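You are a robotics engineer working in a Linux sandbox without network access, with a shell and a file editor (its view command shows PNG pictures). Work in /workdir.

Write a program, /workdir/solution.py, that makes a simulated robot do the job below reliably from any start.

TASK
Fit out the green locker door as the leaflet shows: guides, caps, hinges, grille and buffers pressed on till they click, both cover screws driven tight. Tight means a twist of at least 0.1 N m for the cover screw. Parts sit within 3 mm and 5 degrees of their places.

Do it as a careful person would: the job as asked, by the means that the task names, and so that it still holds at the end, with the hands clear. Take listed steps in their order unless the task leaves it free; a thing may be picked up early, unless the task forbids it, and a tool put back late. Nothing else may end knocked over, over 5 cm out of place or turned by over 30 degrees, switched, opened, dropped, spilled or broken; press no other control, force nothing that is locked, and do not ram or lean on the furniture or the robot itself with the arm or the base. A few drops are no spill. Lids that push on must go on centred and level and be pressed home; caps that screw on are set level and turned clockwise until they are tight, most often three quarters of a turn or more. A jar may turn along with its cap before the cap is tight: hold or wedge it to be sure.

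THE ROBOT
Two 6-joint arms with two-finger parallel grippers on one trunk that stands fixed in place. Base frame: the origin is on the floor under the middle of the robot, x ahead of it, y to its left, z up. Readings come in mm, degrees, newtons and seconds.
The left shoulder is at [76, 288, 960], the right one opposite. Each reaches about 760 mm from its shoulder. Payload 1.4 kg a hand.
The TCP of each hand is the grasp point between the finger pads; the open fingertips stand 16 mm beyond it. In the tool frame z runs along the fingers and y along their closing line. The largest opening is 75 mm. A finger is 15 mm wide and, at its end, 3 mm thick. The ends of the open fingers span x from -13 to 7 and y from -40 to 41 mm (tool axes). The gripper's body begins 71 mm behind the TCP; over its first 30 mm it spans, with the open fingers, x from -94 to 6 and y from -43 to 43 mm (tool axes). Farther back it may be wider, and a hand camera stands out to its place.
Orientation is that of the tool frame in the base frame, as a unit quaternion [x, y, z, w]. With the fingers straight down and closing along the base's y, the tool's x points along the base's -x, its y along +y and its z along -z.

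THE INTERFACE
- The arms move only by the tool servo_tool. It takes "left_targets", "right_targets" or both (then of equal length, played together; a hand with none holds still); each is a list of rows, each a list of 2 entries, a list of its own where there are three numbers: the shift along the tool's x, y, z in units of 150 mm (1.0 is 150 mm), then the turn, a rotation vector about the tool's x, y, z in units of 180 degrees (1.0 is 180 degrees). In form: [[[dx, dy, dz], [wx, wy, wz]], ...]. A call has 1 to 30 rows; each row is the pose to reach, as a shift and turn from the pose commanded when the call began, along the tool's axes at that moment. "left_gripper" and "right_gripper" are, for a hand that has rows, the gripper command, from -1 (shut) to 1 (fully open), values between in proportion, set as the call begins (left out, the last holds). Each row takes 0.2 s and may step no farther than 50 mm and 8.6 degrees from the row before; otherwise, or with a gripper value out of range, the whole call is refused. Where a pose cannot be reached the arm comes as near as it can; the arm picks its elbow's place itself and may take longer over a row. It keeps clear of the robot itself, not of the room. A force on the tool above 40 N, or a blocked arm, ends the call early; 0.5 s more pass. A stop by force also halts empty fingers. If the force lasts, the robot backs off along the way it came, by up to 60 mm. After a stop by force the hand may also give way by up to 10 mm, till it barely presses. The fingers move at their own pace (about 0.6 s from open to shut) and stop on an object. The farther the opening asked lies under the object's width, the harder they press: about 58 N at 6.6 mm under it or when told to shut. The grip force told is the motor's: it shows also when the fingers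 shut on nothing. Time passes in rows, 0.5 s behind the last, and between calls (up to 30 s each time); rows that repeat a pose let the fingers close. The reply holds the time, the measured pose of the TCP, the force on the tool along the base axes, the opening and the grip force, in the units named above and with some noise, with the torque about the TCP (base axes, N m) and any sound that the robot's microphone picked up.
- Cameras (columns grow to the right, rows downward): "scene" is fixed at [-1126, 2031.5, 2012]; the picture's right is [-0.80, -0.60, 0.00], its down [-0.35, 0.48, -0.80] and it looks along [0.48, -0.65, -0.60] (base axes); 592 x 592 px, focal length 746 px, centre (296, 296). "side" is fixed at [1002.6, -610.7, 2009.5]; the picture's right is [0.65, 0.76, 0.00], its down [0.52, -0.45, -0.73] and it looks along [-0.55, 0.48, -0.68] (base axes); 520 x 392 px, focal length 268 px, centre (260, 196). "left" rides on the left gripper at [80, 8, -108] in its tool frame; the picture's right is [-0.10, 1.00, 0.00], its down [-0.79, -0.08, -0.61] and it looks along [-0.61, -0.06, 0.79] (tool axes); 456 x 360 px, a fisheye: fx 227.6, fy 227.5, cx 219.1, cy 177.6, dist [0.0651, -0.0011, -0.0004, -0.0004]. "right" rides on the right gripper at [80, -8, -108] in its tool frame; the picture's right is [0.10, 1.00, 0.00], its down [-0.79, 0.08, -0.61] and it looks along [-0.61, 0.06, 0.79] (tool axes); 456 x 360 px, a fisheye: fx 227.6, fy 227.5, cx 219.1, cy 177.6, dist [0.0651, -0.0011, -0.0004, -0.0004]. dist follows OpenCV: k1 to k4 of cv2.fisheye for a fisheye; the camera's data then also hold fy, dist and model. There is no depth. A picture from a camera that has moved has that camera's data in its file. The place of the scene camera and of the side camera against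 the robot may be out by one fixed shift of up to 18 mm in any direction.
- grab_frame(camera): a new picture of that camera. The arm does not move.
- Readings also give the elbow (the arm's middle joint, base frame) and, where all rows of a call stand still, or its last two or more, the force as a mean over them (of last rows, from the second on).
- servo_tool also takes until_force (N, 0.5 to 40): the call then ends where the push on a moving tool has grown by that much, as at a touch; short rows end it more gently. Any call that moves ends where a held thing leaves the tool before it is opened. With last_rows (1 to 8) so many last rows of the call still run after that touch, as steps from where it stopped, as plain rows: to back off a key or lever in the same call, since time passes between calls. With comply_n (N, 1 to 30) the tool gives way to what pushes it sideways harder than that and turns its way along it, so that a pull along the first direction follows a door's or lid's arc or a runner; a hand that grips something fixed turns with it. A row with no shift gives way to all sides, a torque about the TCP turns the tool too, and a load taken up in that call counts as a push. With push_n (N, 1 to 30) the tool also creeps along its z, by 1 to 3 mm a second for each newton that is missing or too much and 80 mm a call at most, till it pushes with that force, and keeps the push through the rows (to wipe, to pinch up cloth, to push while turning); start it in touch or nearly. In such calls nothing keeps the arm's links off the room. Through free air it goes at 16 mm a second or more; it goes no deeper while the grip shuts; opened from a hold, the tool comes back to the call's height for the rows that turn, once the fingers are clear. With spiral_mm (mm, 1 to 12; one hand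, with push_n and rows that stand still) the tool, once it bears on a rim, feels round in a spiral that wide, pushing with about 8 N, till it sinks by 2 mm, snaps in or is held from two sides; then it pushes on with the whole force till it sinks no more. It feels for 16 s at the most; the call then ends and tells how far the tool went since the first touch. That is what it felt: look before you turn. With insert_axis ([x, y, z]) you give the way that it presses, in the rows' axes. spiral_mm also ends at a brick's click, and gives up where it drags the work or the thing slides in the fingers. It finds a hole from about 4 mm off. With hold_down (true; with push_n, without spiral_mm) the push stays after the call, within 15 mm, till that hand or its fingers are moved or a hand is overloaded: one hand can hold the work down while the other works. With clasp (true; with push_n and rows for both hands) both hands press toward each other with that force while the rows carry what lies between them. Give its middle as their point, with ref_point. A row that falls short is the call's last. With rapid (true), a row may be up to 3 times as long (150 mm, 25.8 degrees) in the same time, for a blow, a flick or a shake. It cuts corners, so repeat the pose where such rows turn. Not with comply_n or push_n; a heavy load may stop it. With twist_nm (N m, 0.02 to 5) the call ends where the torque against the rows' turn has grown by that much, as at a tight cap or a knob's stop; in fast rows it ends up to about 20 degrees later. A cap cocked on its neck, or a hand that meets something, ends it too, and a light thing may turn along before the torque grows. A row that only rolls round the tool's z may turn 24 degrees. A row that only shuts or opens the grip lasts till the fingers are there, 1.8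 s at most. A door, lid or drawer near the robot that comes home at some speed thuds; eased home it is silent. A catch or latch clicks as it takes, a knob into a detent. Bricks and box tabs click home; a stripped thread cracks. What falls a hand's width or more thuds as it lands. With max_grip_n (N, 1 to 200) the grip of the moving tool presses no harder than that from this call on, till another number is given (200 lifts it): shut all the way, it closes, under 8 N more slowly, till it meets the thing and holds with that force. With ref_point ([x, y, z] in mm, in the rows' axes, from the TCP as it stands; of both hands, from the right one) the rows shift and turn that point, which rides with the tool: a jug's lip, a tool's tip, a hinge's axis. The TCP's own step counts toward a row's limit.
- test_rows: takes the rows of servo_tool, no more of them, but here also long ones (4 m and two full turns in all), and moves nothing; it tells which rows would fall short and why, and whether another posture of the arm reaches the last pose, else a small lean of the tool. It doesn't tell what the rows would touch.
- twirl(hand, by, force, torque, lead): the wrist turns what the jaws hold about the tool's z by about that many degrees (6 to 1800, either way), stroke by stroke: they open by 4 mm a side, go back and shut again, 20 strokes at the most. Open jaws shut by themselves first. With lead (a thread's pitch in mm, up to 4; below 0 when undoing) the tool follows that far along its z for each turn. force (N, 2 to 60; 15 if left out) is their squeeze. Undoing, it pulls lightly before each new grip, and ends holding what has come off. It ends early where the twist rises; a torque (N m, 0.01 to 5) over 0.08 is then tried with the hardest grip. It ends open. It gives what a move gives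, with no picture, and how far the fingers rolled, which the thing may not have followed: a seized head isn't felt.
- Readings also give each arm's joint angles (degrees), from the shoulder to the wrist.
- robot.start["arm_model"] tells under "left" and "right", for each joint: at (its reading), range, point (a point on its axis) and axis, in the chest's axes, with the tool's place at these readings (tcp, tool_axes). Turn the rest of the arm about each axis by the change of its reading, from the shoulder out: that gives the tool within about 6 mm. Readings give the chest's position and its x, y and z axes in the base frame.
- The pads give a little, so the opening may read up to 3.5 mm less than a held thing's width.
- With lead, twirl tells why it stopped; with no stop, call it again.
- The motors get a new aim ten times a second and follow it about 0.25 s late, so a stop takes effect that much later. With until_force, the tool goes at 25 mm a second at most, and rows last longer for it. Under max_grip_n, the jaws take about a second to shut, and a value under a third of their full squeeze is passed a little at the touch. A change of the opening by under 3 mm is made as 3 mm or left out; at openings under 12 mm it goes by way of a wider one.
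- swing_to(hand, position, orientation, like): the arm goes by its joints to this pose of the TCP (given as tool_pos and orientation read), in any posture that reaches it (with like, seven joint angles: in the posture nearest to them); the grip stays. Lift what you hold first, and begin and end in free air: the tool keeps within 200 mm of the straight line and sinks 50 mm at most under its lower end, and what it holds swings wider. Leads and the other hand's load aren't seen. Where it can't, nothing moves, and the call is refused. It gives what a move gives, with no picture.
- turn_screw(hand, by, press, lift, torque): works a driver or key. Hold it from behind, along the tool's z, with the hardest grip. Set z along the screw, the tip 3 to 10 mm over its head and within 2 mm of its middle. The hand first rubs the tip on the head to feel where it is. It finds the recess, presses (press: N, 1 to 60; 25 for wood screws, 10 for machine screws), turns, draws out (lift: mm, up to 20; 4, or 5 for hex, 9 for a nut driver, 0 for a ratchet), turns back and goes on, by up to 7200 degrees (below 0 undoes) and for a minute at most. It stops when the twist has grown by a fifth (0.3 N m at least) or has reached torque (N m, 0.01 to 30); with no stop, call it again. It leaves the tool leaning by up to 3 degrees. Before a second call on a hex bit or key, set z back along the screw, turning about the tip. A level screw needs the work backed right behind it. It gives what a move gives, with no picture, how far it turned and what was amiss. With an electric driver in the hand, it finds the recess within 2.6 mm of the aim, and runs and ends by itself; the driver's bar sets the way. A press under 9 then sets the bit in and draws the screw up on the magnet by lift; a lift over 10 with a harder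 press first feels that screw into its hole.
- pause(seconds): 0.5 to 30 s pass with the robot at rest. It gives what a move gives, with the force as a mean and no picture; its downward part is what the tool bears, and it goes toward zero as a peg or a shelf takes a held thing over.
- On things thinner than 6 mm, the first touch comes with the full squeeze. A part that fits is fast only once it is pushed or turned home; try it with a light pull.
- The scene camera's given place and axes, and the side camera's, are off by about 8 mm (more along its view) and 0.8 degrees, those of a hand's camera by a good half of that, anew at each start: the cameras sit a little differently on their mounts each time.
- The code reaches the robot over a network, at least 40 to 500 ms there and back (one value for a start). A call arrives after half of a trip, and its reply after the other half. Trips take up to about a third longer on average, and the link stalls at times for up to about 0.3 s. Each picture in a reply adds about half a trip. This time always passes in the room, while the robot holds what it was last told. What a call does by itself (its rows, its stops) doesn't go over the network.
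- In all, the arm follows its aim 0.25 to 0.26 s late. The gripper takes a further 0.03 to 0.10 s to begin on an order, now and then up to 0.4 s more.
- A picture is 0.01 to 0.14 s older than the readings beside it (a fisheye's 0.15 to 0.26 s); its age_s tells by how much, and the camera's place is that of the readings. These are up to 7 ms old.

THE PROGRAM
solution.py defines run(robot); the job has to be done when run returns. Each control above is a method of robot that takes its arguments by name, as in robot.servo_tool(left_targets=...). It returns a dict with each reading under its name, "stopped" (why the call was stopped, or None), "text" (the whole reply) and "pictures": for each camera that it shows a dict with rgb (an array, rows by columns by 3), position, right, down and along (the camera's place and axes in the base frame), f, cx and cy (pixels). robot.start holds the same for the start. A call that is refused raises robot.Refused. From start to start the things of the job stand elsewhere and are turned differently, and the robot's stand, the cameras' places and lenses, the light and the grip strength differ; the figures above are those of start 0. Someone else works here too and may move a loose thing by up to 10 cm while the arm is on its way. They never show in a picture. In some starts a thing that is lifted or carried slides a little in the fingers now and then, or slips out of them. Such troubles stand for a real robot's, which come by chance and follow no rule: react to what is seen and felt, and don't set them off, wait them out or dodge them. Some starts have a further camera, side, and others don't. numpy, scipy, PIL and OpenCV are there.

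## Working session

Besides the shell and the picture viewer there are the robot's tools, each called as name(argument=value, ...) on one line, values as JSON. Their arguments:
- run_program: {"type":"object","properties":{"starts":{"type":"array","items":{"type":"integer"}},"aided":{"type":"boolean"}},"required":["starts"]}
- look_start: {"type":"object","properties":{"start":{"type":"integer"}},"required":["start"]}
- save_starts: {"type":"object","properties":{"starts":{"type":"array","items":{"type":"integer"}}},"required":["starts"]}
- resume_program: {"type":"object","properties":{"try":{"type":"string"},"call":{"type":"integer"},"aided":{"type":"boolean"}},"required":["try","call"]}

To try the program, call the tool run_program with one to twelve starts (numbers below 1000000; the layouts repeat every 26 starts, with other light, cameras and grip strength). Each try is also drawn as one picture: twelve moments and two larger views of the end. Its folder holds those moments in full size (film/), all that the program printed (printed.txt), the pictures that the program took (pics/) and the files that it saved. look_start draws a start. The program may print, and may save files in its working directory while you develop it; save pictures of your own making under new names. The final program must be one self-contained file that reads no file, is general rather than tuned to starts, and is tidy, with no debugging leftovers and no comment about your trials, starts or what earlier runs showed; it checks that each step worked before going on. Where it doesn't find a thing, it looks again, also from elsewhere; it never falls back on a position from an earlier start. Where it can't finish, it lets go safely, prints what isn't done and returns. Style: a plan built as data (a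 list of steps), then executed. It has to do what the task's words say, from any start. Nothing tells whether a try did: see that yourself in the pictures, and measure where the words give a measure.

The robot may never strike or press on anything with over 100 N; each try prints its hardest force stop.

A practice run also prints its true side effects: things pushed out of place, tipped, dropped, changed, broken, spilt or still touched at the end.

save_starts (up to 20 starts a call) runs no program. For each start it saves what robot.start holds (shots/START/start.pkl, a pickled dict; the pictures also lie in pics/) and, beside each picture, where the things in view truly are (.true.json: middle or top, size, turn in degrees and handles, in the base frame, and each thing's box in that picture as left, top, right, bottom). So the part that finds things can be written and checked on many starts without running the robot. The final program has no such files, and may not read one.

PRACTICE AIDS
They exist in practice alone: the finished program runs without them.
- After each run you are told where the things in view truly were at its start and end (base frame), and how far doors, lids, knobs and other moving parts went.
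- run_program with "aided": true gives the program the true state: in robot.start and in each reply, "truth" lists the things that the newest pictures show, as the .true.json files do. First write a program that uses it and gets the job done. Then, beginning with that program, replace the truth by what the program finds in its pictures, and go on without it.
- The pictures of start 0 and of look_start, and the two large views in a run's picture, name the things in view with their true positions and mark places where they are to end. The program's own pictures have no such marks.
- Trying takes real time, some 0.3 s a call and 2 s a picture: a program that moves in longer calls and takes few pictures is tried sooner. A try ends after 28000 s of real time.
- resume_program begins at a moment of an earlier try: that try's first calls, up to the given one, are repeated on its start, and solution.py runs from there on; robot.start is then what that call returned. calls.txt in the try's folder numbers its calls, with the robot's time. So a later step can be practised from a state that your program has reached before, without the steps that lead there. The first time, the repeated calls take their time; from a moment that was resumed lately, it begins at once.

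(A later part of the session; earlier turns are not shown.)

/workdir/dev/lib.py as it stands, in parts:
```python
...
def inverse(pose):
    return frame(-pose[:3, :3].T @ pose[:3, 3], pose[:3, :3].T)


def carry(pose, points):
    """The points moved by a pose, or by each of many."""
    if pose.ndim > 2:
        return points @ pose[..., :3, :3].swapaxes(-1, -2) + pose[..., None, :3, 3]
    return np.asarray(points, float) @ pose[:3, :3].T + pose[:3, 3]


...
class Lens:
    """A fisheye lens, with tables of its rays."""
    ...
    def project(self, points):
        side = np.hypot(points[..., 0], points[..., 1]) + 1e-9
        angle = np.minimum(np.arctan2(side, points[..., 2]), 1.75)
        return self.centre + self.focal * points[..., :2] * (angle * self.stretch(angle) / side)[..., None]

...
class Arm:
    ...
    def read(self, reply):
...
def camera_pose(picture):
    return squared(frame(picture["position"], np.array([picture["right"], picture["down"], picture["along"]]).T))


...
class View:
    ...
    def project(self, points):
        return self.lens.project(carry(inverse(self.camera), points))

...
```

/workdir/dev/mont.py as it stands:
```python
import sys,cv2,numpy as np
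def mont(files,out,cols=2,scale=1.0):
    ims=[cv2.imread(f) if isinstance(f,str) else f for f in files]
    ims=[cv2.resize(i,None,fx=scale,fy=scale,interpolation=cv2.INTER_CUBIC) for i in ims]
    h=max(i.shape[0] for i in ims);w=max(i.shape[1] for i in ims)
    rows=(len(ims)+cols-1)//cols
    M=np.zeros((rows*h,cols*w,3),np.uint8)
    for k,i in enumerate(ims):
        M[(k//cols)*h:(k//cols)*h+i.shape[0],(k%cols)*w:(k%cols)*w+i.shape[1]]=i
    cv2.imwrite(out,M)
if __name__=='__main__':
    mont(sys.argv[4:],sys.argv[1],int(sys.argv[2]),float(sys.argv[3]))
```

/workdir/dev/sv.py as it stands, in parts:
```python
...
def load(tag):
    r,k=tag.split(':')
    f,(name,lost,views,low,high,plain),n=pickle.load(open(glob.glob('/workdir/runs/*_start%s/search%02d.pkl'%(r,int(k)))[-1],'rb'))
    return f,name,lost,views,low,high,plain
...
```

View /workdir/runs/052_start255/film.png

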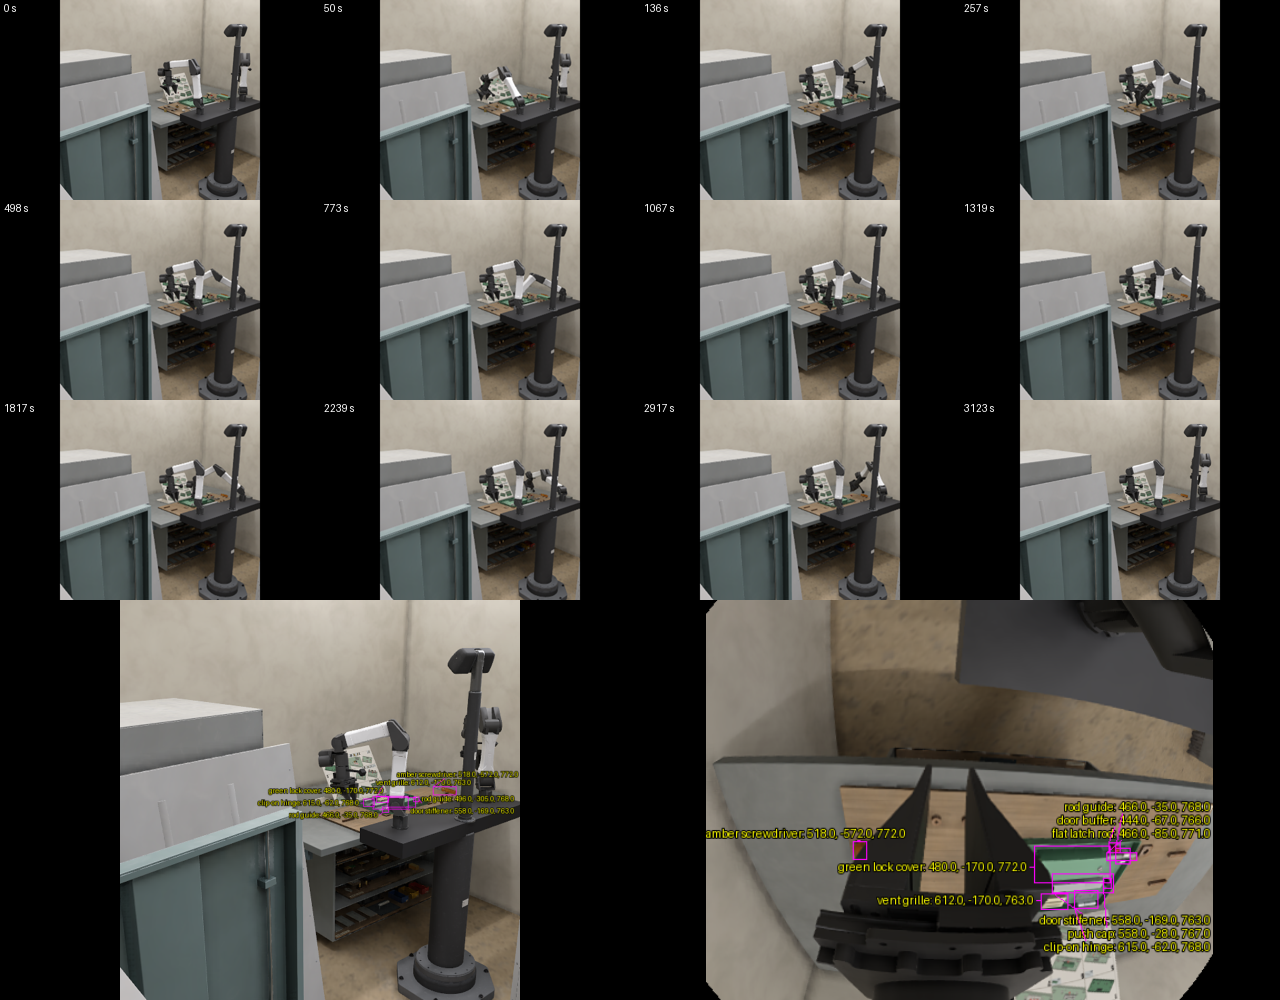

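```bash
cd /workdir; cmp solution.py /tmp/final_a.py && grep -n -i -E "DBG|log\(|show\(|open\(|pickle|import sys|trial|start [0-9]|earlier|truth" solution.py | head; grep -n "#" solution.py | grep -v "# ----" | cut -c1-170; python -c "
import importlib.util,time
t=time.time(); s=importlib.util.spec_from_file_location('s','solution.py'); m=importlib.util.module_from_spec(s); import sys; sys.modules['s']=m; s.loader.exec_module(m); print('import ok',round(time.time()-t,1))"; python -m pyflakes solution.py 2>&1 | head -5
```

```text
681:        return np.log((self.paint(image, chosen, 0.8)[-1] ** 2).mean((1, 2)) + 4)
1231:LOGS = np.log(np.arange(256, dtype=np.float32) + 12)
1276:            - np.log(red_spread * blue_spread * light_spread * grain))
1629:            light = np.where(view.blind, np.nan, np.log(view.rgb.sum(-1) + 30))
1653:    def in_the_open(part):
1670:        return better if better and better.plainness > plain and in_the_open(better) else None
1681:                if part and part.merit > least and in_the_open(part):
2230:    def look_at(self, spot, earlier, nearest=0):
2231:        """A view of a spot, as close and steep as can be, and from another side than the earlier views."""
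2238:            for view in earlier:
270:# All measures are in mm. The kit's frame lies on the board under the middle of the door, with x toward
271:# the hinges and z up. A part's frame lies at its foot and is parallel to the kit's when it is fitted.
727:# A straighter elbow than this may flip over, and then the force readings run wild.
730:# Balls around the hand's bulky places (centre in the tool's frame, radius), which have to stay ahead of the trunk.
1216:# A tone is the log of red over green, of blue over green and of brightness.
1217:# Each paint has a mean tone, a spread, and a rate at which it gets warmer in the shade.
2057:# Poses of the left hand, mirrored for the right: place, heading, lean, opening.
2058:# The first views are given in the robot's frame, the others in the kit's.
2514:# Where fingertips may press on a part, and how far apart.
2520:# The tries at a seat: how the aim is shifted along the camera's line of sight, and whether the hand then feels around.
import ok 1.4
python3.13: No module named pyflakes
```

run_program(starts=[260,261,262,263,264,265,266])

```text
start 260: the program ran to its end; ended at 3620 s after 1820 calls; force stops 0; side effects: none; picture: runs/053_start260/film.png
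truly, at the start (base frame, mm): lock case middle [354.0, 146.0, 757.0], turned -13.0 degrees; latch follower middle [545.0, 84.0, 766.0], turned -88.0 degrees; profile barrel middle [482.0, 75.0, 765.0], turned -8.0 degrees; dead bolt middle [560.0, 127.0, 764.0], turned -110.0 degrees; flat latch rod middle [540.0, 225.0, 766.0], turned 0.0 degrees; flat latch rod middle [540.0, 275.0, 766.0], turned 0.0 degrees; green lock cover middle [349.0, -482.0, 762.0], turned -90.0 degrees; door stiffener middle [373.0, -120.0, 760.0], turned -90.0 degrees; rod guide middle [493.0, 329.0, 748.0], turned 72.0 degrees; push cap middle [730.0, -86.0, 748.0], turned 99.0 degrees; clip-on hinge middle [334.0, -360.0, 765.0], turned -80.0 degrees; cover screw middle [390.0, -314.0, 756.0], turned -70.0 degrees; rod guide middle [435.0, 121.0, 760.0], turned 31.0 degrees; push cap middle [694.0, -366.0, 748.0], turned 84.0 degrees; clip-on hinge middle [487.0, -459.0, 765.0], turned 134.0 degrees; cover screw middle [416.0, -342.0, 756.0], turned -135.0 degrees
truly, at the end (base frame, mm): lock case middle [481.0, -120.0, 760.0], turned -90.0 degrees; flat latch rod middle [496.0, -206.0, 771.0], turned -90.0 degrees; flat latch rod middle [466.0, -35.0, 771.0], turned 90.0 degrees; green lock cover middle [480.0, -120.0, 772.0], turned 90.0 degrees; door stiffener middle [558.0, -119.0, 763.0], turned 90.0 degrees; rod guide middle [496.0, -255.0, 768.0], turned 89.0 degrees; push cap middle [558.0, 22.0, 767.0], turned 13.0 degrees; door buffer middle [444.0, -17.0, 766.0], turned -13.0 degrees; clip-on hinge middle [616.0, -12.0, 768.0], turned -90.0 degrees; cover screw middle [481.0, -52.0, 783.0], turned -149.0 degrees; rod guide middle [466.0, 15.0, 768.0], turned 91.0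 degrees; door buffer middle [444.0, -223.0, 766.0], turned 111.0 degrees; clip-on hinge middle [615.0, -228.0, 768.0], turned -91.0 degrees; cover screw middle [481.0, -188.0, 783.0], turned 30.0 degrees; vent grille middle [612.0, -120.0, 763.0], turned 90.0 degrees; amber screwdriver middle [518.0, -522.0, 772.0], turned 0.0 degrees

start 261: the program ran to its end; ended at 2563 s after 1387 calls; force stops 0; side effects: none; picture: runs/053_start261/film.png
truly, at the start (base frame, mm): lock case middle [357.0, 257.0, 757.0], turned -150.0 degrees; latch follower middle [583.0, 472.0, 755.0], turned -149.0 degrees; profile barrel middle [455.0, 332.0, 765.0], turned -161.0 degrees; dead bolt middle [574.0, 245.0, 764.0], turned -168.0 degrees; flat latch rod middle [540.0, 375.0, 766.0], turned 0.0 degrees; flat latch rod middle [540.0, 425.0, 766.0], turned 0.0 degrees; green lock cover middle [440.0, -305.0, 768.0], turned 0.0 degrees; door stiffener middle [373.0, 30.0, 760.0], turned -90.0 degrees; rod guide middle [465.0, 482.0, 748.0], turned 4.0 degrees; push cap middle [580.0, -192.0, 761.0], turned -90.0 degrees; door buffer middle [674.0, -260.0, 759.0], turned 84.0 degrees; clip-on hinge middle [322.0, -182.0, 753.0], turned -87.0 degrees; cover screw middle [367.0, -151.0, 756.0], turned 109.0 degrees; rod guide middle [518.0, 271.0, 760.0], turned 116.0 degrees; door buffer middle [618.0, -223.0, 759.0], turned -121.0 degrees; clip-on hinge middle [483.0, -183.0, 765.0], turned -19.0 degrees
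truly, at the end (base frame, mm): lock case middle [481.0, 30.0, 760.0], turned -90.0 degrees; flat latch rod middle [466.0, 114.0, 771.0], turned 90.0 degrees; flat latch rod middle [496.0, -56.0, 771.0], turned -90.0 degrees; green lock cover middle [480.0, 30.0, 772.0], turned 89.0 degrees; door stiffener middle [558.0, 29.0, 763.0], turned -90.0 degrees; rod guide middle [496.0, -105.0, 768.0], turned -90.0 degrees; push cap middle [558.0, 172.0, 767.0], turned 31.0 degrees; door buffer middle [444.0, -73.0, 766.0], turned 105.0 degrees; clip-on hinge middle [616.0, 138.0, 768.0], turned -90.0 degrees; rod guide middle [466.0, 165.0, 768.0], turned 90.0 degrees; push cap middle [558.0, -112.0, 767.0], turned -117.0 degrees; door buffer middle [444.0, 133.0, 766.0], turned -93.0 degrees; clip-on hinge middle [615.0, -78.0, 768.0], turned -90.0 degrees; cover screw middle [481.0, -38.0, 783.0], turned 116.0 degrees; vent grille middle [612.0, 30.0, 763.0], turned 90.0 degrees; amber screwdriver middle [518.0, -372.0, 772.0], turned 0.0 degrees

start 262: the program ran to its end; ended at 3576 s after 1986 calls; force stops 0; side effects: none; picture: runs/053_start262/film.png
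truly, at the start (base frame, mm): lock case middle [380.0, 116.0, 757.0], turned 85.0 degrees; latch follower middle [348.0, 221.0, 766.0], turned 169.0 degrees; profile barrel middle [404.0, 272.0, 765.0], turned -133.0 degrees; dead bolt middle [650.0, 114.0, 764.0], turned 82.0 degrees; flat latch rod middle [540.0, 225.0, 766.0], turned 0.0 degrees; flat latch rod middle [540.0, 275.0, 766.0], turned 0.0 degrees; green lock cover middle [431.0, -386.0, 768.0], turned -101.0 degrees; door stiffener middle [373.0, -120.0, 760.0], turned -90.0 degrees; rod guide middle [623.0, 327.0, 754.0], turned 53.0 degrees; push cap middle [617.0, -412.0, 761.0], turned 14.0 degrees; door buffer middle [667.0, -292.0, 759.0], turned 172.0 degrees; clip-on hinge middle [327.0, -365.0, 763.0], turned 15.0 degrees; cover screw middle [387.0, -519.0, 756.0], turned -125.0 degrees; rod guide middle [399.0, 218.0, 760.0], turned -114.0 degrees; push cap middle [671.0, -362.0, 761.0], turned -127.0 degrees; door buffer middle [666.0, -319.0, 759.0], turned 97.0 degrees
truly, at the end (base frame, mm): lock case middle [480.0, -119.0, 760.0], turned -90.0 degrees; flat latch rod middle [465.0, -34.0, 771.0], turned 90.0 degrees; flat latch rod middle [495.0, -203.0, 771.0], turned -90.0 degrees; green lock cover middle [479.0, -119.0, 772.0], turned 90.0 degrees; door stiffener middle [556.0, -119.0, 763.0], turned 90.0 degrees; rod guide middle [495.0, -254.0, 768.0], turned 90.0 degrees; push cap middle [557.0, 23.0, 767.0], turned 38.0 degrees; clip-on hinge middle [615.0, -227.0, 768.0], turned -90.0 degrees; cover screw middle [480.0, -51.0, 783.0], turned 47.0 degrees; rod guide middle [465.0, 16.0, 768.0], turned -90.0 degrees; door buffer middle [443.0, -16.0, 766.0], turned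 148.0 degrees; clip-on hinge middle [615.0, -11.0, 768.0], turned -90.0 degrees; vent grille middle [611.0, -119.0, 763.0], turned 90.0 degrees; amber screwdriver middle [518.0, -521.0, 772.0], turned 0.0 degrees

start 263: the program ran to its end; ended at 2523 s after 1375 calls; force stops 0; side effects: none; picture: runs/053_start263/film.png
truly, at the start (base frame, mm): lock case middle [353.0, 212.0, 757.0], turned -96.0 degrees; latch follower middle [444.0, 250.0, 766.0], turned -145.0 degrees; profile barrel middle [387.0, 304.0, 765.0], turned -77.0 degrees; dead bolt middle [575.0, 212.0, 764.0], turned 146.0 degrees; flat latch rod middle [540.0, 325.0, 766.0], turned 0.0 degrees; flat latch rod middle [540.0, 375.0, 766.0], turned 0.0 degrees; green lock cover middle [351.0, -385.0, 762.0], turned 89.0 degrees; door stiffener middle [373.0, -20.0, 760.0], turned -90.0 degrees; rod guide middle [522.0, 419.0, 754.0], turned 121.0 degrees; door buffer middle [656.0, -243.0, 759.0], turned 110.0 degrees; clip-on hinge middle [628.0, -350.0, 765.0], turned 108.0 degrees; cover screw middle [433.0, -214.0, 756.0], turned -90.0 degrees; rod guide middle [394.0, 364.0, 760.0], turned -147.0 degrees; push cap middle [730.0, -307.0, 748.0], turned -91.0 degrees; door buffer middle [587.0, -212.0, 759.0], turned 96.0 degrees; clip-on hinge middle [335.0, -225.0, 765.0], turned -44.0 degrees
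truly, at the end (base frame, mm): lock case middle [481.0, -20.0, 760.0], turned -91.0 degrees; flat latch rod middle [466.0, 65.0, 771.0], turned 90.0 degrees; flat latch rod middle [496.0, -106.0, 771.0], turned -90.0 degrees; green lock cover middle [481.0, -20.0, 772.0], turned -91.0 degrees; door stiffener middle [558.0, -19.0, 763.0], turned -90.0 degrees; rod guide middle [495.0, -155.0, 768.0], turned 90.0 degrees; push cap middle [558.0, 122.0, 767.0], turned -71.0 degrees; door buffer middle [443.0, -123.0, 766.0], turned 102.0 degrees; clip-on hinge middle [615.0, -128.0, 768.0], turned -90.0 degrees; cover screw middle [480.0, -88.0, 783.0], turned -119.0 degrees; rod guide middle [466.0, 115.0, 768.0], turned 91.0 degrees; push cap middle [557.0, -162.0, 767.0], turned -8.0 degrees; door buffer middle [444.0, 83.0, 766.0], turned -159.0 degrees; clip-on hinge middle [615.0, 88.0, 768.0], turned -90.0 degrees; vent grille middle [612.0, -20.0, 763.0], turned 90.0 degrees; amber screwdriver middle [518.0, -422.0, 772.0], turned 0.0 degrees

start 264: the program ran to its end; ended at 2437 s after 1249 calls; force stops 0; side effects: none; picture: runs/053_start264/film.png
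truly, at the start (base frame, mm): lock case middle [367.0, 172.0, 757.0], turned -54.0 degrees; latch follower middle [322.0, 84.0, 755.0], turned -127.0 degrees; profile barrel middle [468.0, 145.0, 765.0], turned 95.0 degrees; dead bolt middle [576.0, 138.0, 764.0], turned -5.0 degrees; flat latch rod middle [540.0, 225.0, 766.0], turned 0.0 degrees; flat latch rod middle [540.0, 275.0, 766.0], turned 0.0 degrees; green lock cover middle [440.0, -455.0, 768.0], turned 0.0 degrees; door stiffener middle [373.0, -120.0, 760.0], turned -90.0 degrees; rod guide middle [588.0, 324.0, 753.0], turned 84.0 degrees; push cap middle [665.0, -334.0, 761.0], turned 134.0 degrees; door buffer middle [675.0, -379.0, 759.0], turned -24.0 degrees; clip-on hinge middle [453.0, -365.0, 765.0], turned -90.0 degrees; cover screw middle [321.0, -382.0, 744.0], turned 156.0 degrees; rod guide middle [540.0, 165.0, 765.0], turned -90.0 degrees; push cap middle [600.0, -340.0, 761.0], turned 97.0 degrees; door buffer middle [604.0, -427.0, 759.0], turned 164.0 degrees
truly, at the end (base frame, mm): lock case middle [480.0, -120.0, 760.0], turned -90.0 degrees; flat latch rod middle [466.0, -34.0, 771.0], turned 90.0 degrees; flat latch rod middle [496.0, -204.0, 771.0], turned -90.0 degrees; green lock cover middle [480.0, -119.0, 772.0], turned 90.0 degrees; door stiffener middle [557.0, -119.0, 763.0], turned 90.0 degrees; rod guide middle [496.0, -254.0, 768.0], turned 90.0 degrees; door buffer middle [444.0, -222.0, 766.0], turned 177.0 degrees; clip-on hinge middle [615.0, -12.0, 768.0], turned -90.0 degrees; rod guide middle [466.0, 16.0, 768.0], turned -89.0 degrees; push cap middle [558.0, 23.0, 767.0], turned 43.0 degrees; door buffer middle [444.0, -16.0, 766.0], turned 169.0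 degrees; clip-on hinge middle [615.0, -228.0, 768.0], turned -90.0 degrees; cover screw middle [481.0, -51.0, 783.0], turned 145.0 degrees; vent grille middle [612.0, -120.0, 763.0], turned 90.0 degrees; amber screwdriver middle [518.0, -522.0, 772.0], turned 0.0 degrees

start 265: the program ran to its end; ended at 2362 s after 1256 calls; force stops 0; side effects: none; picture: runs/053_start265/film.png
truly, at the start (base frame, mm): lock case middle [345.0, 225.0, 757.0], turned -90.0 degrees; latch follower middle [352.0, 377.0, 766.0], turned 104.0 degrees; profile barrel middle [289.0, 185.0, 765.0], turned -60.0 degrees; dead bolt middle [616.0, 176.0, 764.0], turned -96.0 degrees; flat latch rod middle [490.0, 325.0, 766.0], turned 0.0 degrees; flat latch rod middle [490.0, 375.0, 766.0], turned 0.0 degrees; green lock cover middle [390.0, -355.0, 768.0], turned 0.0 degrees; door stiffener middle [323.0, -20.0, 760.0], turned -90.0 degrees; rod guide middle [478.0, 182.0, 760.0], turned -31.0 degrees; push cap middle [551.0, -331.0, 761.0], turned -64.0 degrees; door buffer middle [617.0, -224.0, 759.0], turned -57.0 degrees; clip-on hinge middle [404.0, -265.0, 765.0], turned -90.0 degrees; cover screw middle [365.0, -288.0, 756.0], turned 96.0 degrees; rod guide middle [434.0, 434.0, 753.0], turned 57.0 degrees; push cap middle [551.0, -296.0, 761.0], turned 107.0 degrees; door buffer middle [591.0, -259.0, 759.0], turned -62.0 degrees
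truly, at the end (base frame, mm): flat latch rod middle [446.0, -106.0, 771.0], turned -90.0 degrees; flat latch rod middle [416.0, 65.0, 771.0], turned 90.0 degrees; green lock cover middle [431.0, -21.0, 772.0], turned 89.0 degrees; door stiffener middle [508.0, -19.0, 763.0], turned -90.0 degrees; rod guide middle [446.0, -155.0, 768.0], turned 90.0 degrees; push cap middle [508.0, 122.0, 767.0], turned -15.0 degrees; door buffer middle [394.0, -123.0, 766.0], turned 162.0 degrees; clip-on hinge middle [565.0, 88.0, 768.0], turned -90.0 degrees; rod guide middle [416.0, 115.0, 768.0], turned -90.0 degrees; push cap middle [508.0, -162.0, 767.0], turned -130.0 degrees; door buffer middle [394.0, 83.0, 766.0], turned -148.0 degrees; clip-on hinge middle [565.0, -128.0, 768.0], turned -89.0 degrees; vent grille middle [562.0, -20.0, 763.0], turned -90.0 degrees; amber screwdriver middle [468.0, -422.0, 772.0], turned -1.0 degrees

start 266: the program ran to its end; ended at 2862 s after 1456 calls; force stops 0; side effects: none; picture: runs/053_start266/film.png
truly, at the start (base frame, mm): lock case middle [363.0, 166.0, 757.0], turned -43.0 degrees; latch follower middle [470.0, 105.0, 766.0], turned -90.0 degrees; profile barrel middle [527.0, 82.0, 765.0], turned -163.0 degrees; dead bolt middle [589.0, 77.0, 764.0], turned 67.0 degrees; flat latch rod middle [540.0, 225.0, 766.0], turned 0.0 degrees; flat latch rod middle [540.0, 275.0, 766.0], turned 0.0 degrees; green lock cover middle [440.0, -455.0, 768.0], turned 0.0 degrees; door stiffener middle [373.0, -120.0, 760.0], turned -90.0 degrees; rod guide middle [312.0, 73.0, 748.0], turned 82.0 degrees; push cap middle [671.0, -157.0, 761.0], turned -160.0 degrees; door buffer middle [619.0,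 -324.0, 759.0], turned 73.0 degrees; clip-on hinge middle [453.0, -365.0, 765.0], turned -90.0 degrees; cover screw middle [359.0, -342.0, 756.0], turned -99.0 degrees; rod guide middle [571.0, 320.0, 754.0], turned 54.0 degrees; push cap middle [584.0, -321.0, 761.0], turned -93.0 degrees; door buffer middle [666.0, -350.0, 759.0], turned 154.0 degrees
truly, at the end (base frame, mm): lock case middle [480.0, -120.0, 760.0], turned -90.0 degrees; flat latch rod middle [466.0, -36.0, 771.0], turned 90.0 degrees; flat latch rod middle [496.0, -205.0, 771.0], turned -90.0 degrees; green lock cover middle [479.0, -120.0, 772.0], turned 90.0 degrees; door stiffener middle [558.0, -120.0, 763.0], turned -90.0 degrees; rod guide middle [466.0, 15.0, 768.0], turned -90.0 degrees; push cap middle [558.0, -262.0, 767.0], turned -97.0 degrees; door buffer middle [444.0, -17.0, 766.0], turned 133.0 degrees; clip-on hinge middle [615.0, -12.0, 768.0], turned -89.0 degrees; cover screw middle [481.0, -52.0, 783.0], turned -57.0 degrees; rod guide middle [496.0, -255.0, 768.0], turned 90.0 degrees; push cap middle [558.0, 22.0, 767.0], turned -11.0 degrees; door buffer middle [444.0, -223.0, 766.0], turned 104.0 degrees; clip-on hinge middle [615.0, -228.0, 768.0], turned -90.0 degrees; cover screw middle [481.0, -188.0, 783.0], turned -71.0 degrees; vent grille middle [612.0, -120.0, 763.0], turned 90.0 degrees
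```

```bash
cd /workdir; ls runs/053_start260; wc -c runs/053_*/printed.txt; head -5 runs/053_start260/calls.txt | cut -c1-400; grep -c . runs/053_start260/calls.txt; grep -i -m3 -E "snap|torque grew" runs/053_start260/calls.txt | cut -c1-400; ls runs/053_start260/pics | tail -8; ls runs/053_start260/film; cat dev/sp.py
```

```text
calls.txt
film
film.png
pics
printed.txt
solution.py
0 runs/053_start260/printed.txt
0 runs/053_start261/printed.txt
0 runs/053_start262/printed.txt
0 runs/053_start263/printed.txt
0 runs/053_start264/printed.txt
0 runs/053_start265/printed.txt
0 runs/053_start266/printed.txt
0 total
1 1.6 s servo_tool
2 4.6 s servo_tool
3 4.9 s grab_frame
4 8.3 s servo_tool
5 8.6 s grab_frame
1820
855_right.json
855_right.png
875_right.json
875_right.png
914_right.json
914_right.png
977_right.json
977_right.png
00_0s.png
01_56s.png
02_182s.png
03_303s.png
04_588s.png
05_899s.png
06_1233s.png
07_1521s.png
08_2079s.png
09_2562s.png
10_3318s.png
11_3620s.png
import sys,pickle,glob,json,cv2,numpy as np,lib,dbg
from lib import *
from mont import mont
d=glob.glob('/workdir/runs/'+sys.argv[1])[0];spot=np.array(eval(sys.argv[2]),float);lo,hi=map(int,sys.argv[3].split('-'))
f,k,n=pickle.load(open(d+'/state17.pkl','rb'));lens=f.arms[1].lens
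out=[]
for j in sorted(glob.glob(d+'/pics/*.json')):
    c=json.load(open(j));name=j.split('/')[-1]
    if 'left' not in name and 'right' not in name: continue
    n=int(name.split('_')[0])
    if not lo<=n<=hi: continue
    cam=camera_pose(c);p=carry(inverse(cam),spot);u=lens.project(p[None])[0]
    if p[2]>0 and 20<u[0]<436 and 10<u[1]<270: out.append((np.linalg.norm(p),name,u,j))
ims=[]
for dist,name,u,j in sorted(out,key=first)[:8]:
    im=cv2.imread(j[:-5]+'.png');im=cv2.copyMakeBorder(im,60,60,60,60,0);x,y=(u+60).astype(int);im=cv2.resize(im[y-55:y+55,x-55:x+55][::-1,::-1],None,fx=2.7,fy=2.7,interpolation=cv2.INTER_CUBIC)
    cv2.putText(im,'%s %d'%(name[:-5],dist),(2,14),0,.5,(0,255,255),1);ims.append(im)
mont(ims,'/workdir/v/a.png',4,1)
```

```bash
cd /workdir/dev; ls ../runs/053_start260/pics | wc -l; ls ../runs/053_start260/pics | grep png | sort -n | tail -12 | tr '\n' ' '; cat > endv.py <<'E'
import sys,glob,json,cv2,numpy as np
from lib import *
from mont import mont
ST={}
for k,ls in {(373,-120):(0,2,4,6,14,22),(373,30):(1,7,20),(373,-20):(3,24),(323,-20):(5,9,12,16,25),(373,-70):(8,11,13,18),(373,-170):(10,21),(323,-70):(15,17),(423,-70):(19,23)}.items():
    for l in ls: ST[l]=k
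ims=[]
for d in sorted(glob.glob('/workdir/runs/'+sys.argv[1]+'*')):
    s=int(d.split('start')[1]);x,y=ST[s%26];x+=162
    pics=[]
    for j in glob.glob(d+'/pics/*.json'):
        name=j.split('/')[-1]
        if 'left' in name or 'right' in name: pics.append((int(name.split('_')[0]),j))
    pics.sort();last=pics[-1][0]
    for tag,spot,since in [('screw+',(x-54,y+68,788),.72),('screw-',(x-54,y-68,788),.72),('cap+',(x+23,y+142,772),.9),('cap-',(x+23,y-142,772),.9),('buf+',(x-91,y+103,770),.96),('buf-',(x-91,y-103,770),.96)]:
        best=[]
        for n,j in pics:
            if n<since*last: continue
            c=json.load(open(j));im=cv2.imread(j[:-5]+'.png');c['rgb']=im
            p=carry(inverse(camera_pose(c)),np.array(spot,float));u=Lens(c).project(p[None])[0]
            if p[2]>0 and 20<u[0]<436 and 15<u[1]<255: best.append((np.linalg.norm(p)-(n/last)*(300 if 'screw' in tag else 3000),n,u,im))
        if not best: ims.append(np.zeros((200,200,3),np.uint8));continue
        _,n,u,im=min(best,key=first);im=cv2.copyMakeBorder(im,60,60,60,60,0);a,b=(u+60).astype(int)
        im=cv2.resize(im[b-50:b+50,a-50:a+50][::-1,::-1],None,fx=2,fy=2,interpolation=cv2.INTER_CUBIC)
        cv2.putText(im,'%d %s %d/%d'%(s,tag,n,last),(2,12),0,.42,(0,255,255),1);ims.append(im)
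mont(ims,'/workdir/v/a.png',6,1)
E
python endv.py 053
```

```text
466
1773_right.png 1782_right.png 1795_right.png 1808_right.png 1810_right.png 1823_right.png 1838_right.png 1840_right.png 1851_right.png 1864_right.png 1875_right.png 1892_right.png 
```

View /workdir/v/a.png

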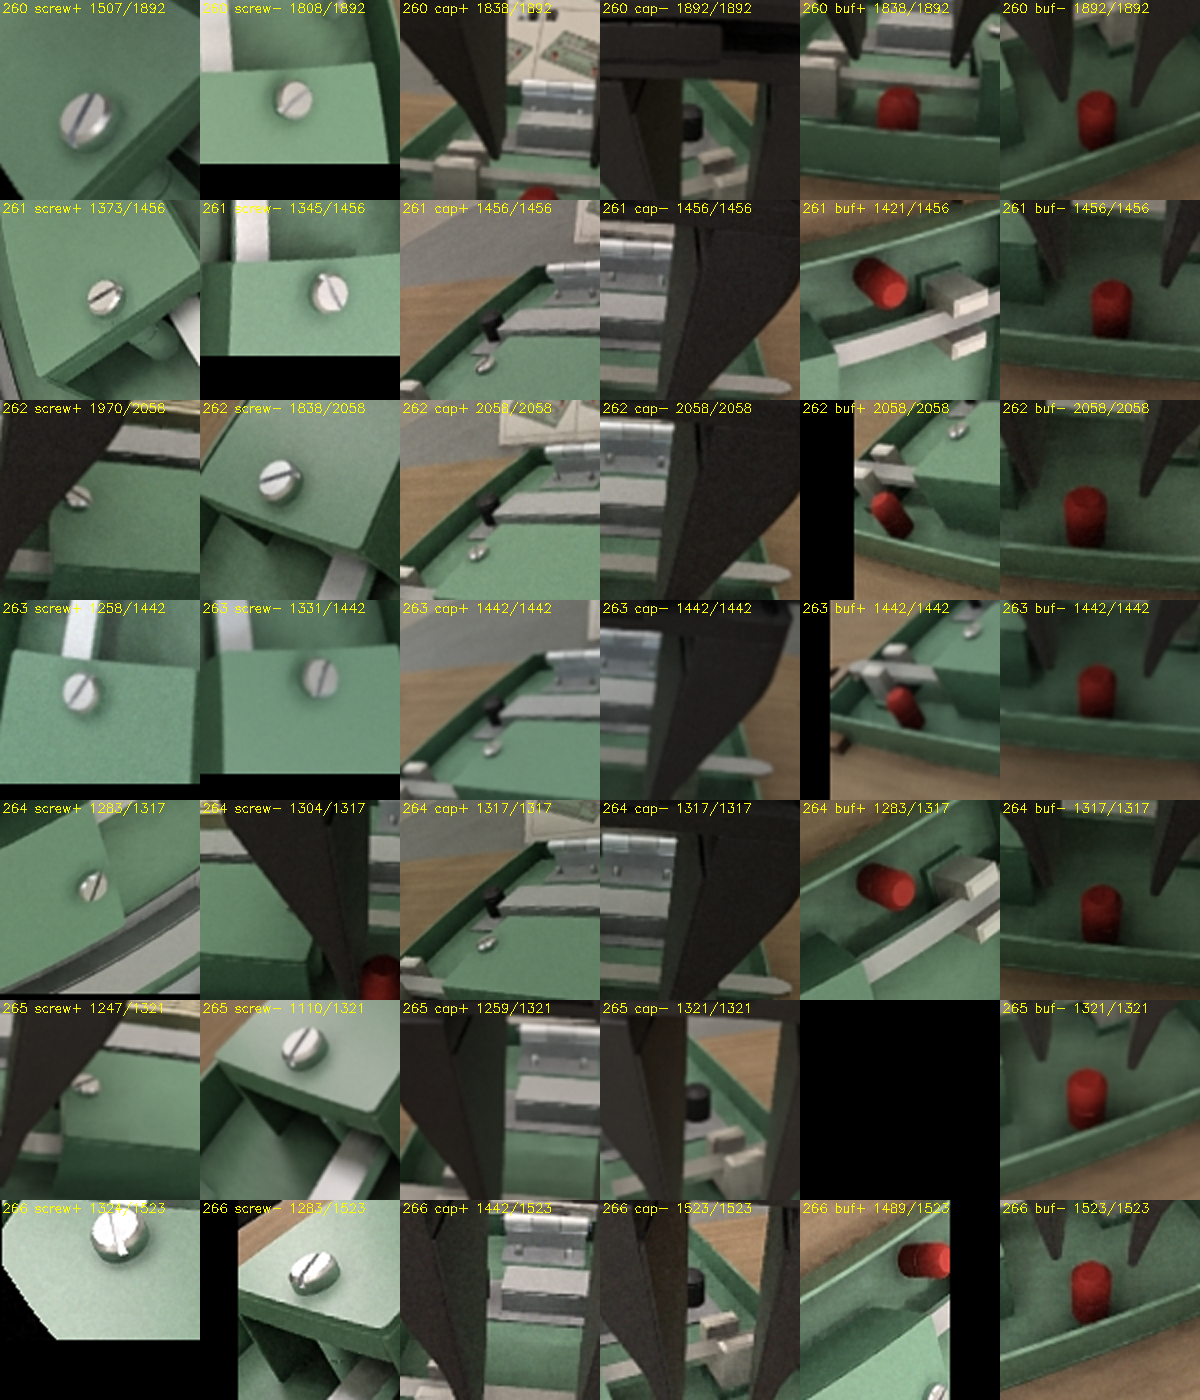

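```bash
cd /workdir/dev; cat > endw.py <<'E'
import sys,glob,json,cv2,numpy as np
from lib import *
from mont import mont
exec(open('endv.py').read().split('ims=[]')[0].split('from mont import mont')[1])
ims=[]
for d in sorted(glob.glob('/workdir/runs/'+sys.argv[1]+'*')):
    s=int(d.split('start')[1]);x,y=ST[s%26];x+=162
    pics=[]
    for j in glob.glob(d+'/pics/*.json'):
        name=j.split('/')[-1]
        if 'left' in name or 'right' in name:
            c=json.load(open(j));c['rgb']=cv2.imread(j[:-5]+'.png');pics.append((int(name.split('_')[0]),c))
    pics.sort(key=first);last=pics[-1][0]
    def spots(spot):
        for n,c in pics:
            p=carry(inverse(camera_pose(c)),np.array(spot,float));u=Lens(c).project(p[None])[0]
            if p[2]>0 and 25<u[0]<431 and 20<u[1]<255: yield n,np.linalg.norm(p),u,c['rgb']
    def crop(n,u,im,half,tag):
        im=cv2.copyMakeBorder(im,120,120,120,120,0);a,b=(u+120).astype(int)
        im=cv2.resize(im[b-half:b+half,a-half:a+half][::-1,::-1],(240,240),interpolation=cv2.INTER_CUBIC)
        cv2.putText(im,'%d %s %d/%d'%(s,tag,n,last),(2,12),0,.42,(0,255,255),1);ims.append(im)
    def around(u,im,h): a,b=u.astype(int);return im[max(0,b-h):b+h,max(0,a-h):a+h].astype(float)
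    brass=[]
    for n,dist,u,im in spots((x-54,y,770)):
        w=around(u,im,45);m=(w[...,2]>w[...,0]*1.6+10)&(w[...,1]>w[...,2]*.72)&(w[...,1]<w[...,2]*.98)&(w[...,2]>110)
        if dist<215 and m.sum()>120 and n<.62*last and (w.max(-1)<60).mean()<.15: brass.append((n,u,im))
    for n,u,im in (brass[-2:] if len(brass)>1 else [(0,np.zeros(2),pics[0][1]['rgb'])]*2): crop(n,u,im,85,'lock')
    for tag,spot,since in [('screw-',(x-54,y-68,788),.8),('cap+',(x+23,y+142,772),.93),('cap-',(x+23,y-142,772),.94)]:
        c=[(dist+900*(around(u,im,35).max(-1)<70).mean()-n/last*400,n,u,im) for n,dist,u,im in spots(spot) if n>since*last]
        _,n,u,im=min(c,key=first) if c else (0,0,np.zeros(2),pics[0][1]['rgb']);crop(n,u,im,55,tag)
mont(ims,'/workdir/v/a.png',5,1)
E
python endw.py 053
```

```text
(no output)
```

View /workdir/v/a.png

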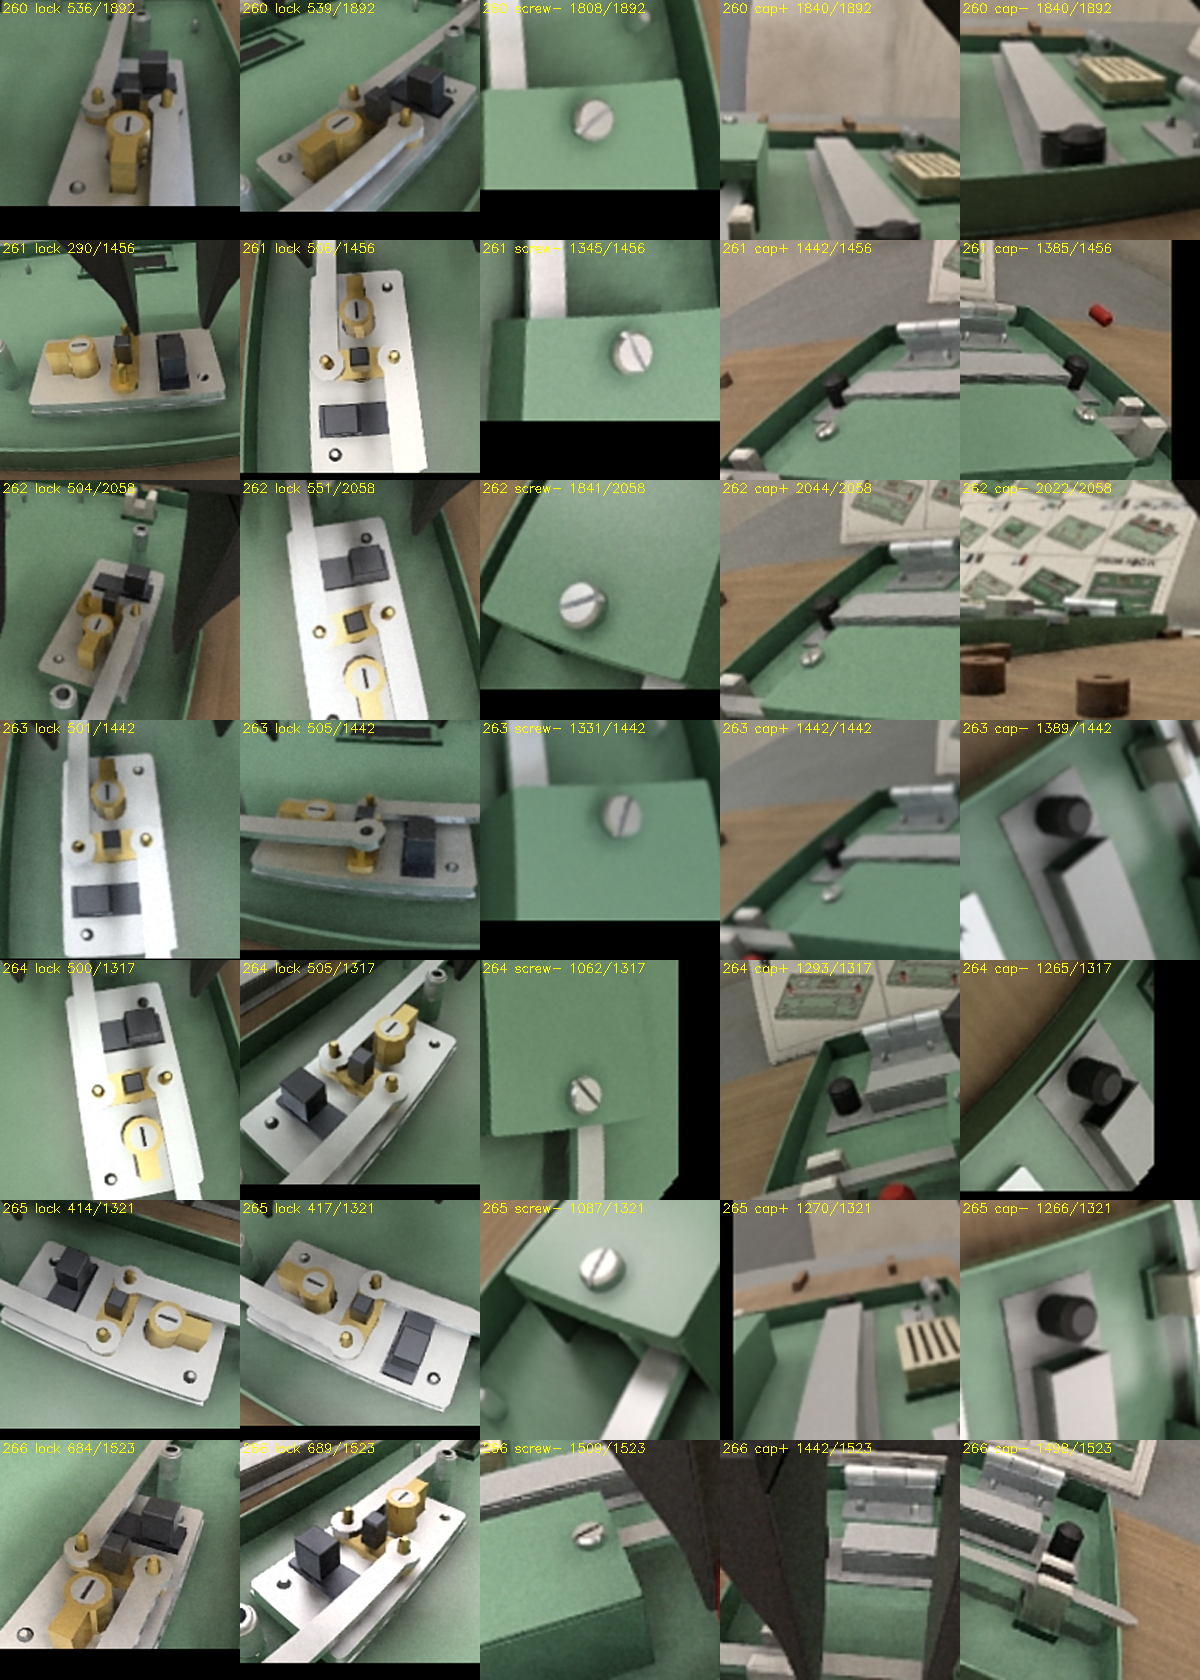

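```bash
cd /workdir/dev; cat > lastp.py <<'E'
import sys,glob,cv2
from mont import mont
d=glob.glob('/workdir/runs/'+sys.argv[1])[0];lo,hi=map(int,sys.argv[2].split('-'));step=int(sys.argv[3]) if len(sys.argv)>3 else 1
fs=sorted((int(f.split('/')[-1].split('_')[0]),f) for f in glob.glob(d+'/pics/*.png') if 'left' in f or 'right' in f)
ims=[]
for n,f in [x for x in fs if lo<=x[0]<=hi][::step][:20]:
    im=cv2.resize(cv2.imread(f)[::-1,::-1],None,fx=.7,fy=.7,interpolation=cv2.INTER_AREA);cv2.putText(im,f.split('/')[-1][:-4],(2,12),0,.45,(0,255,255),1);ims.append(im)
mont(ims,'/workdir/v/a.png',4,1)
E
python lastp.py 053_start262 1960-2058
```

```text
(no output)
```

View /workdir/v/a.png

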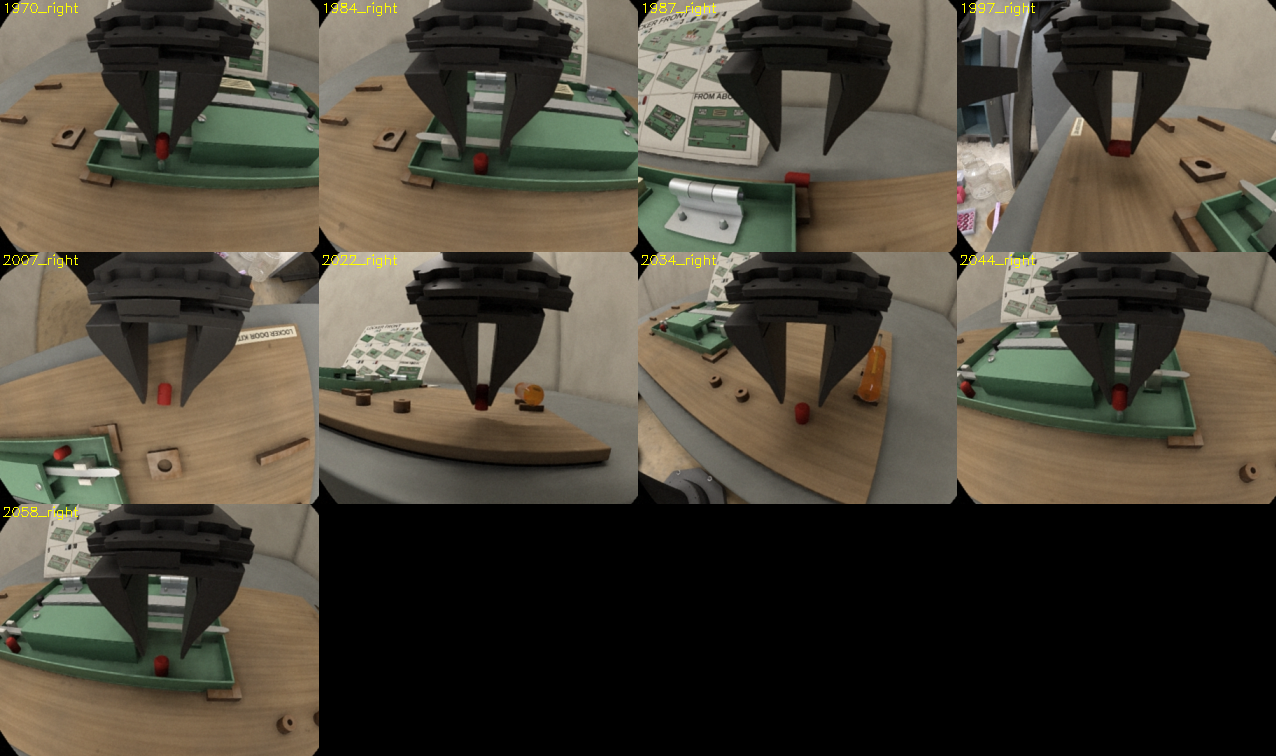

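```bash
cd /workdir/dev; python lastp.py 053_start262 1845-1965
```

```text
(no output)
```

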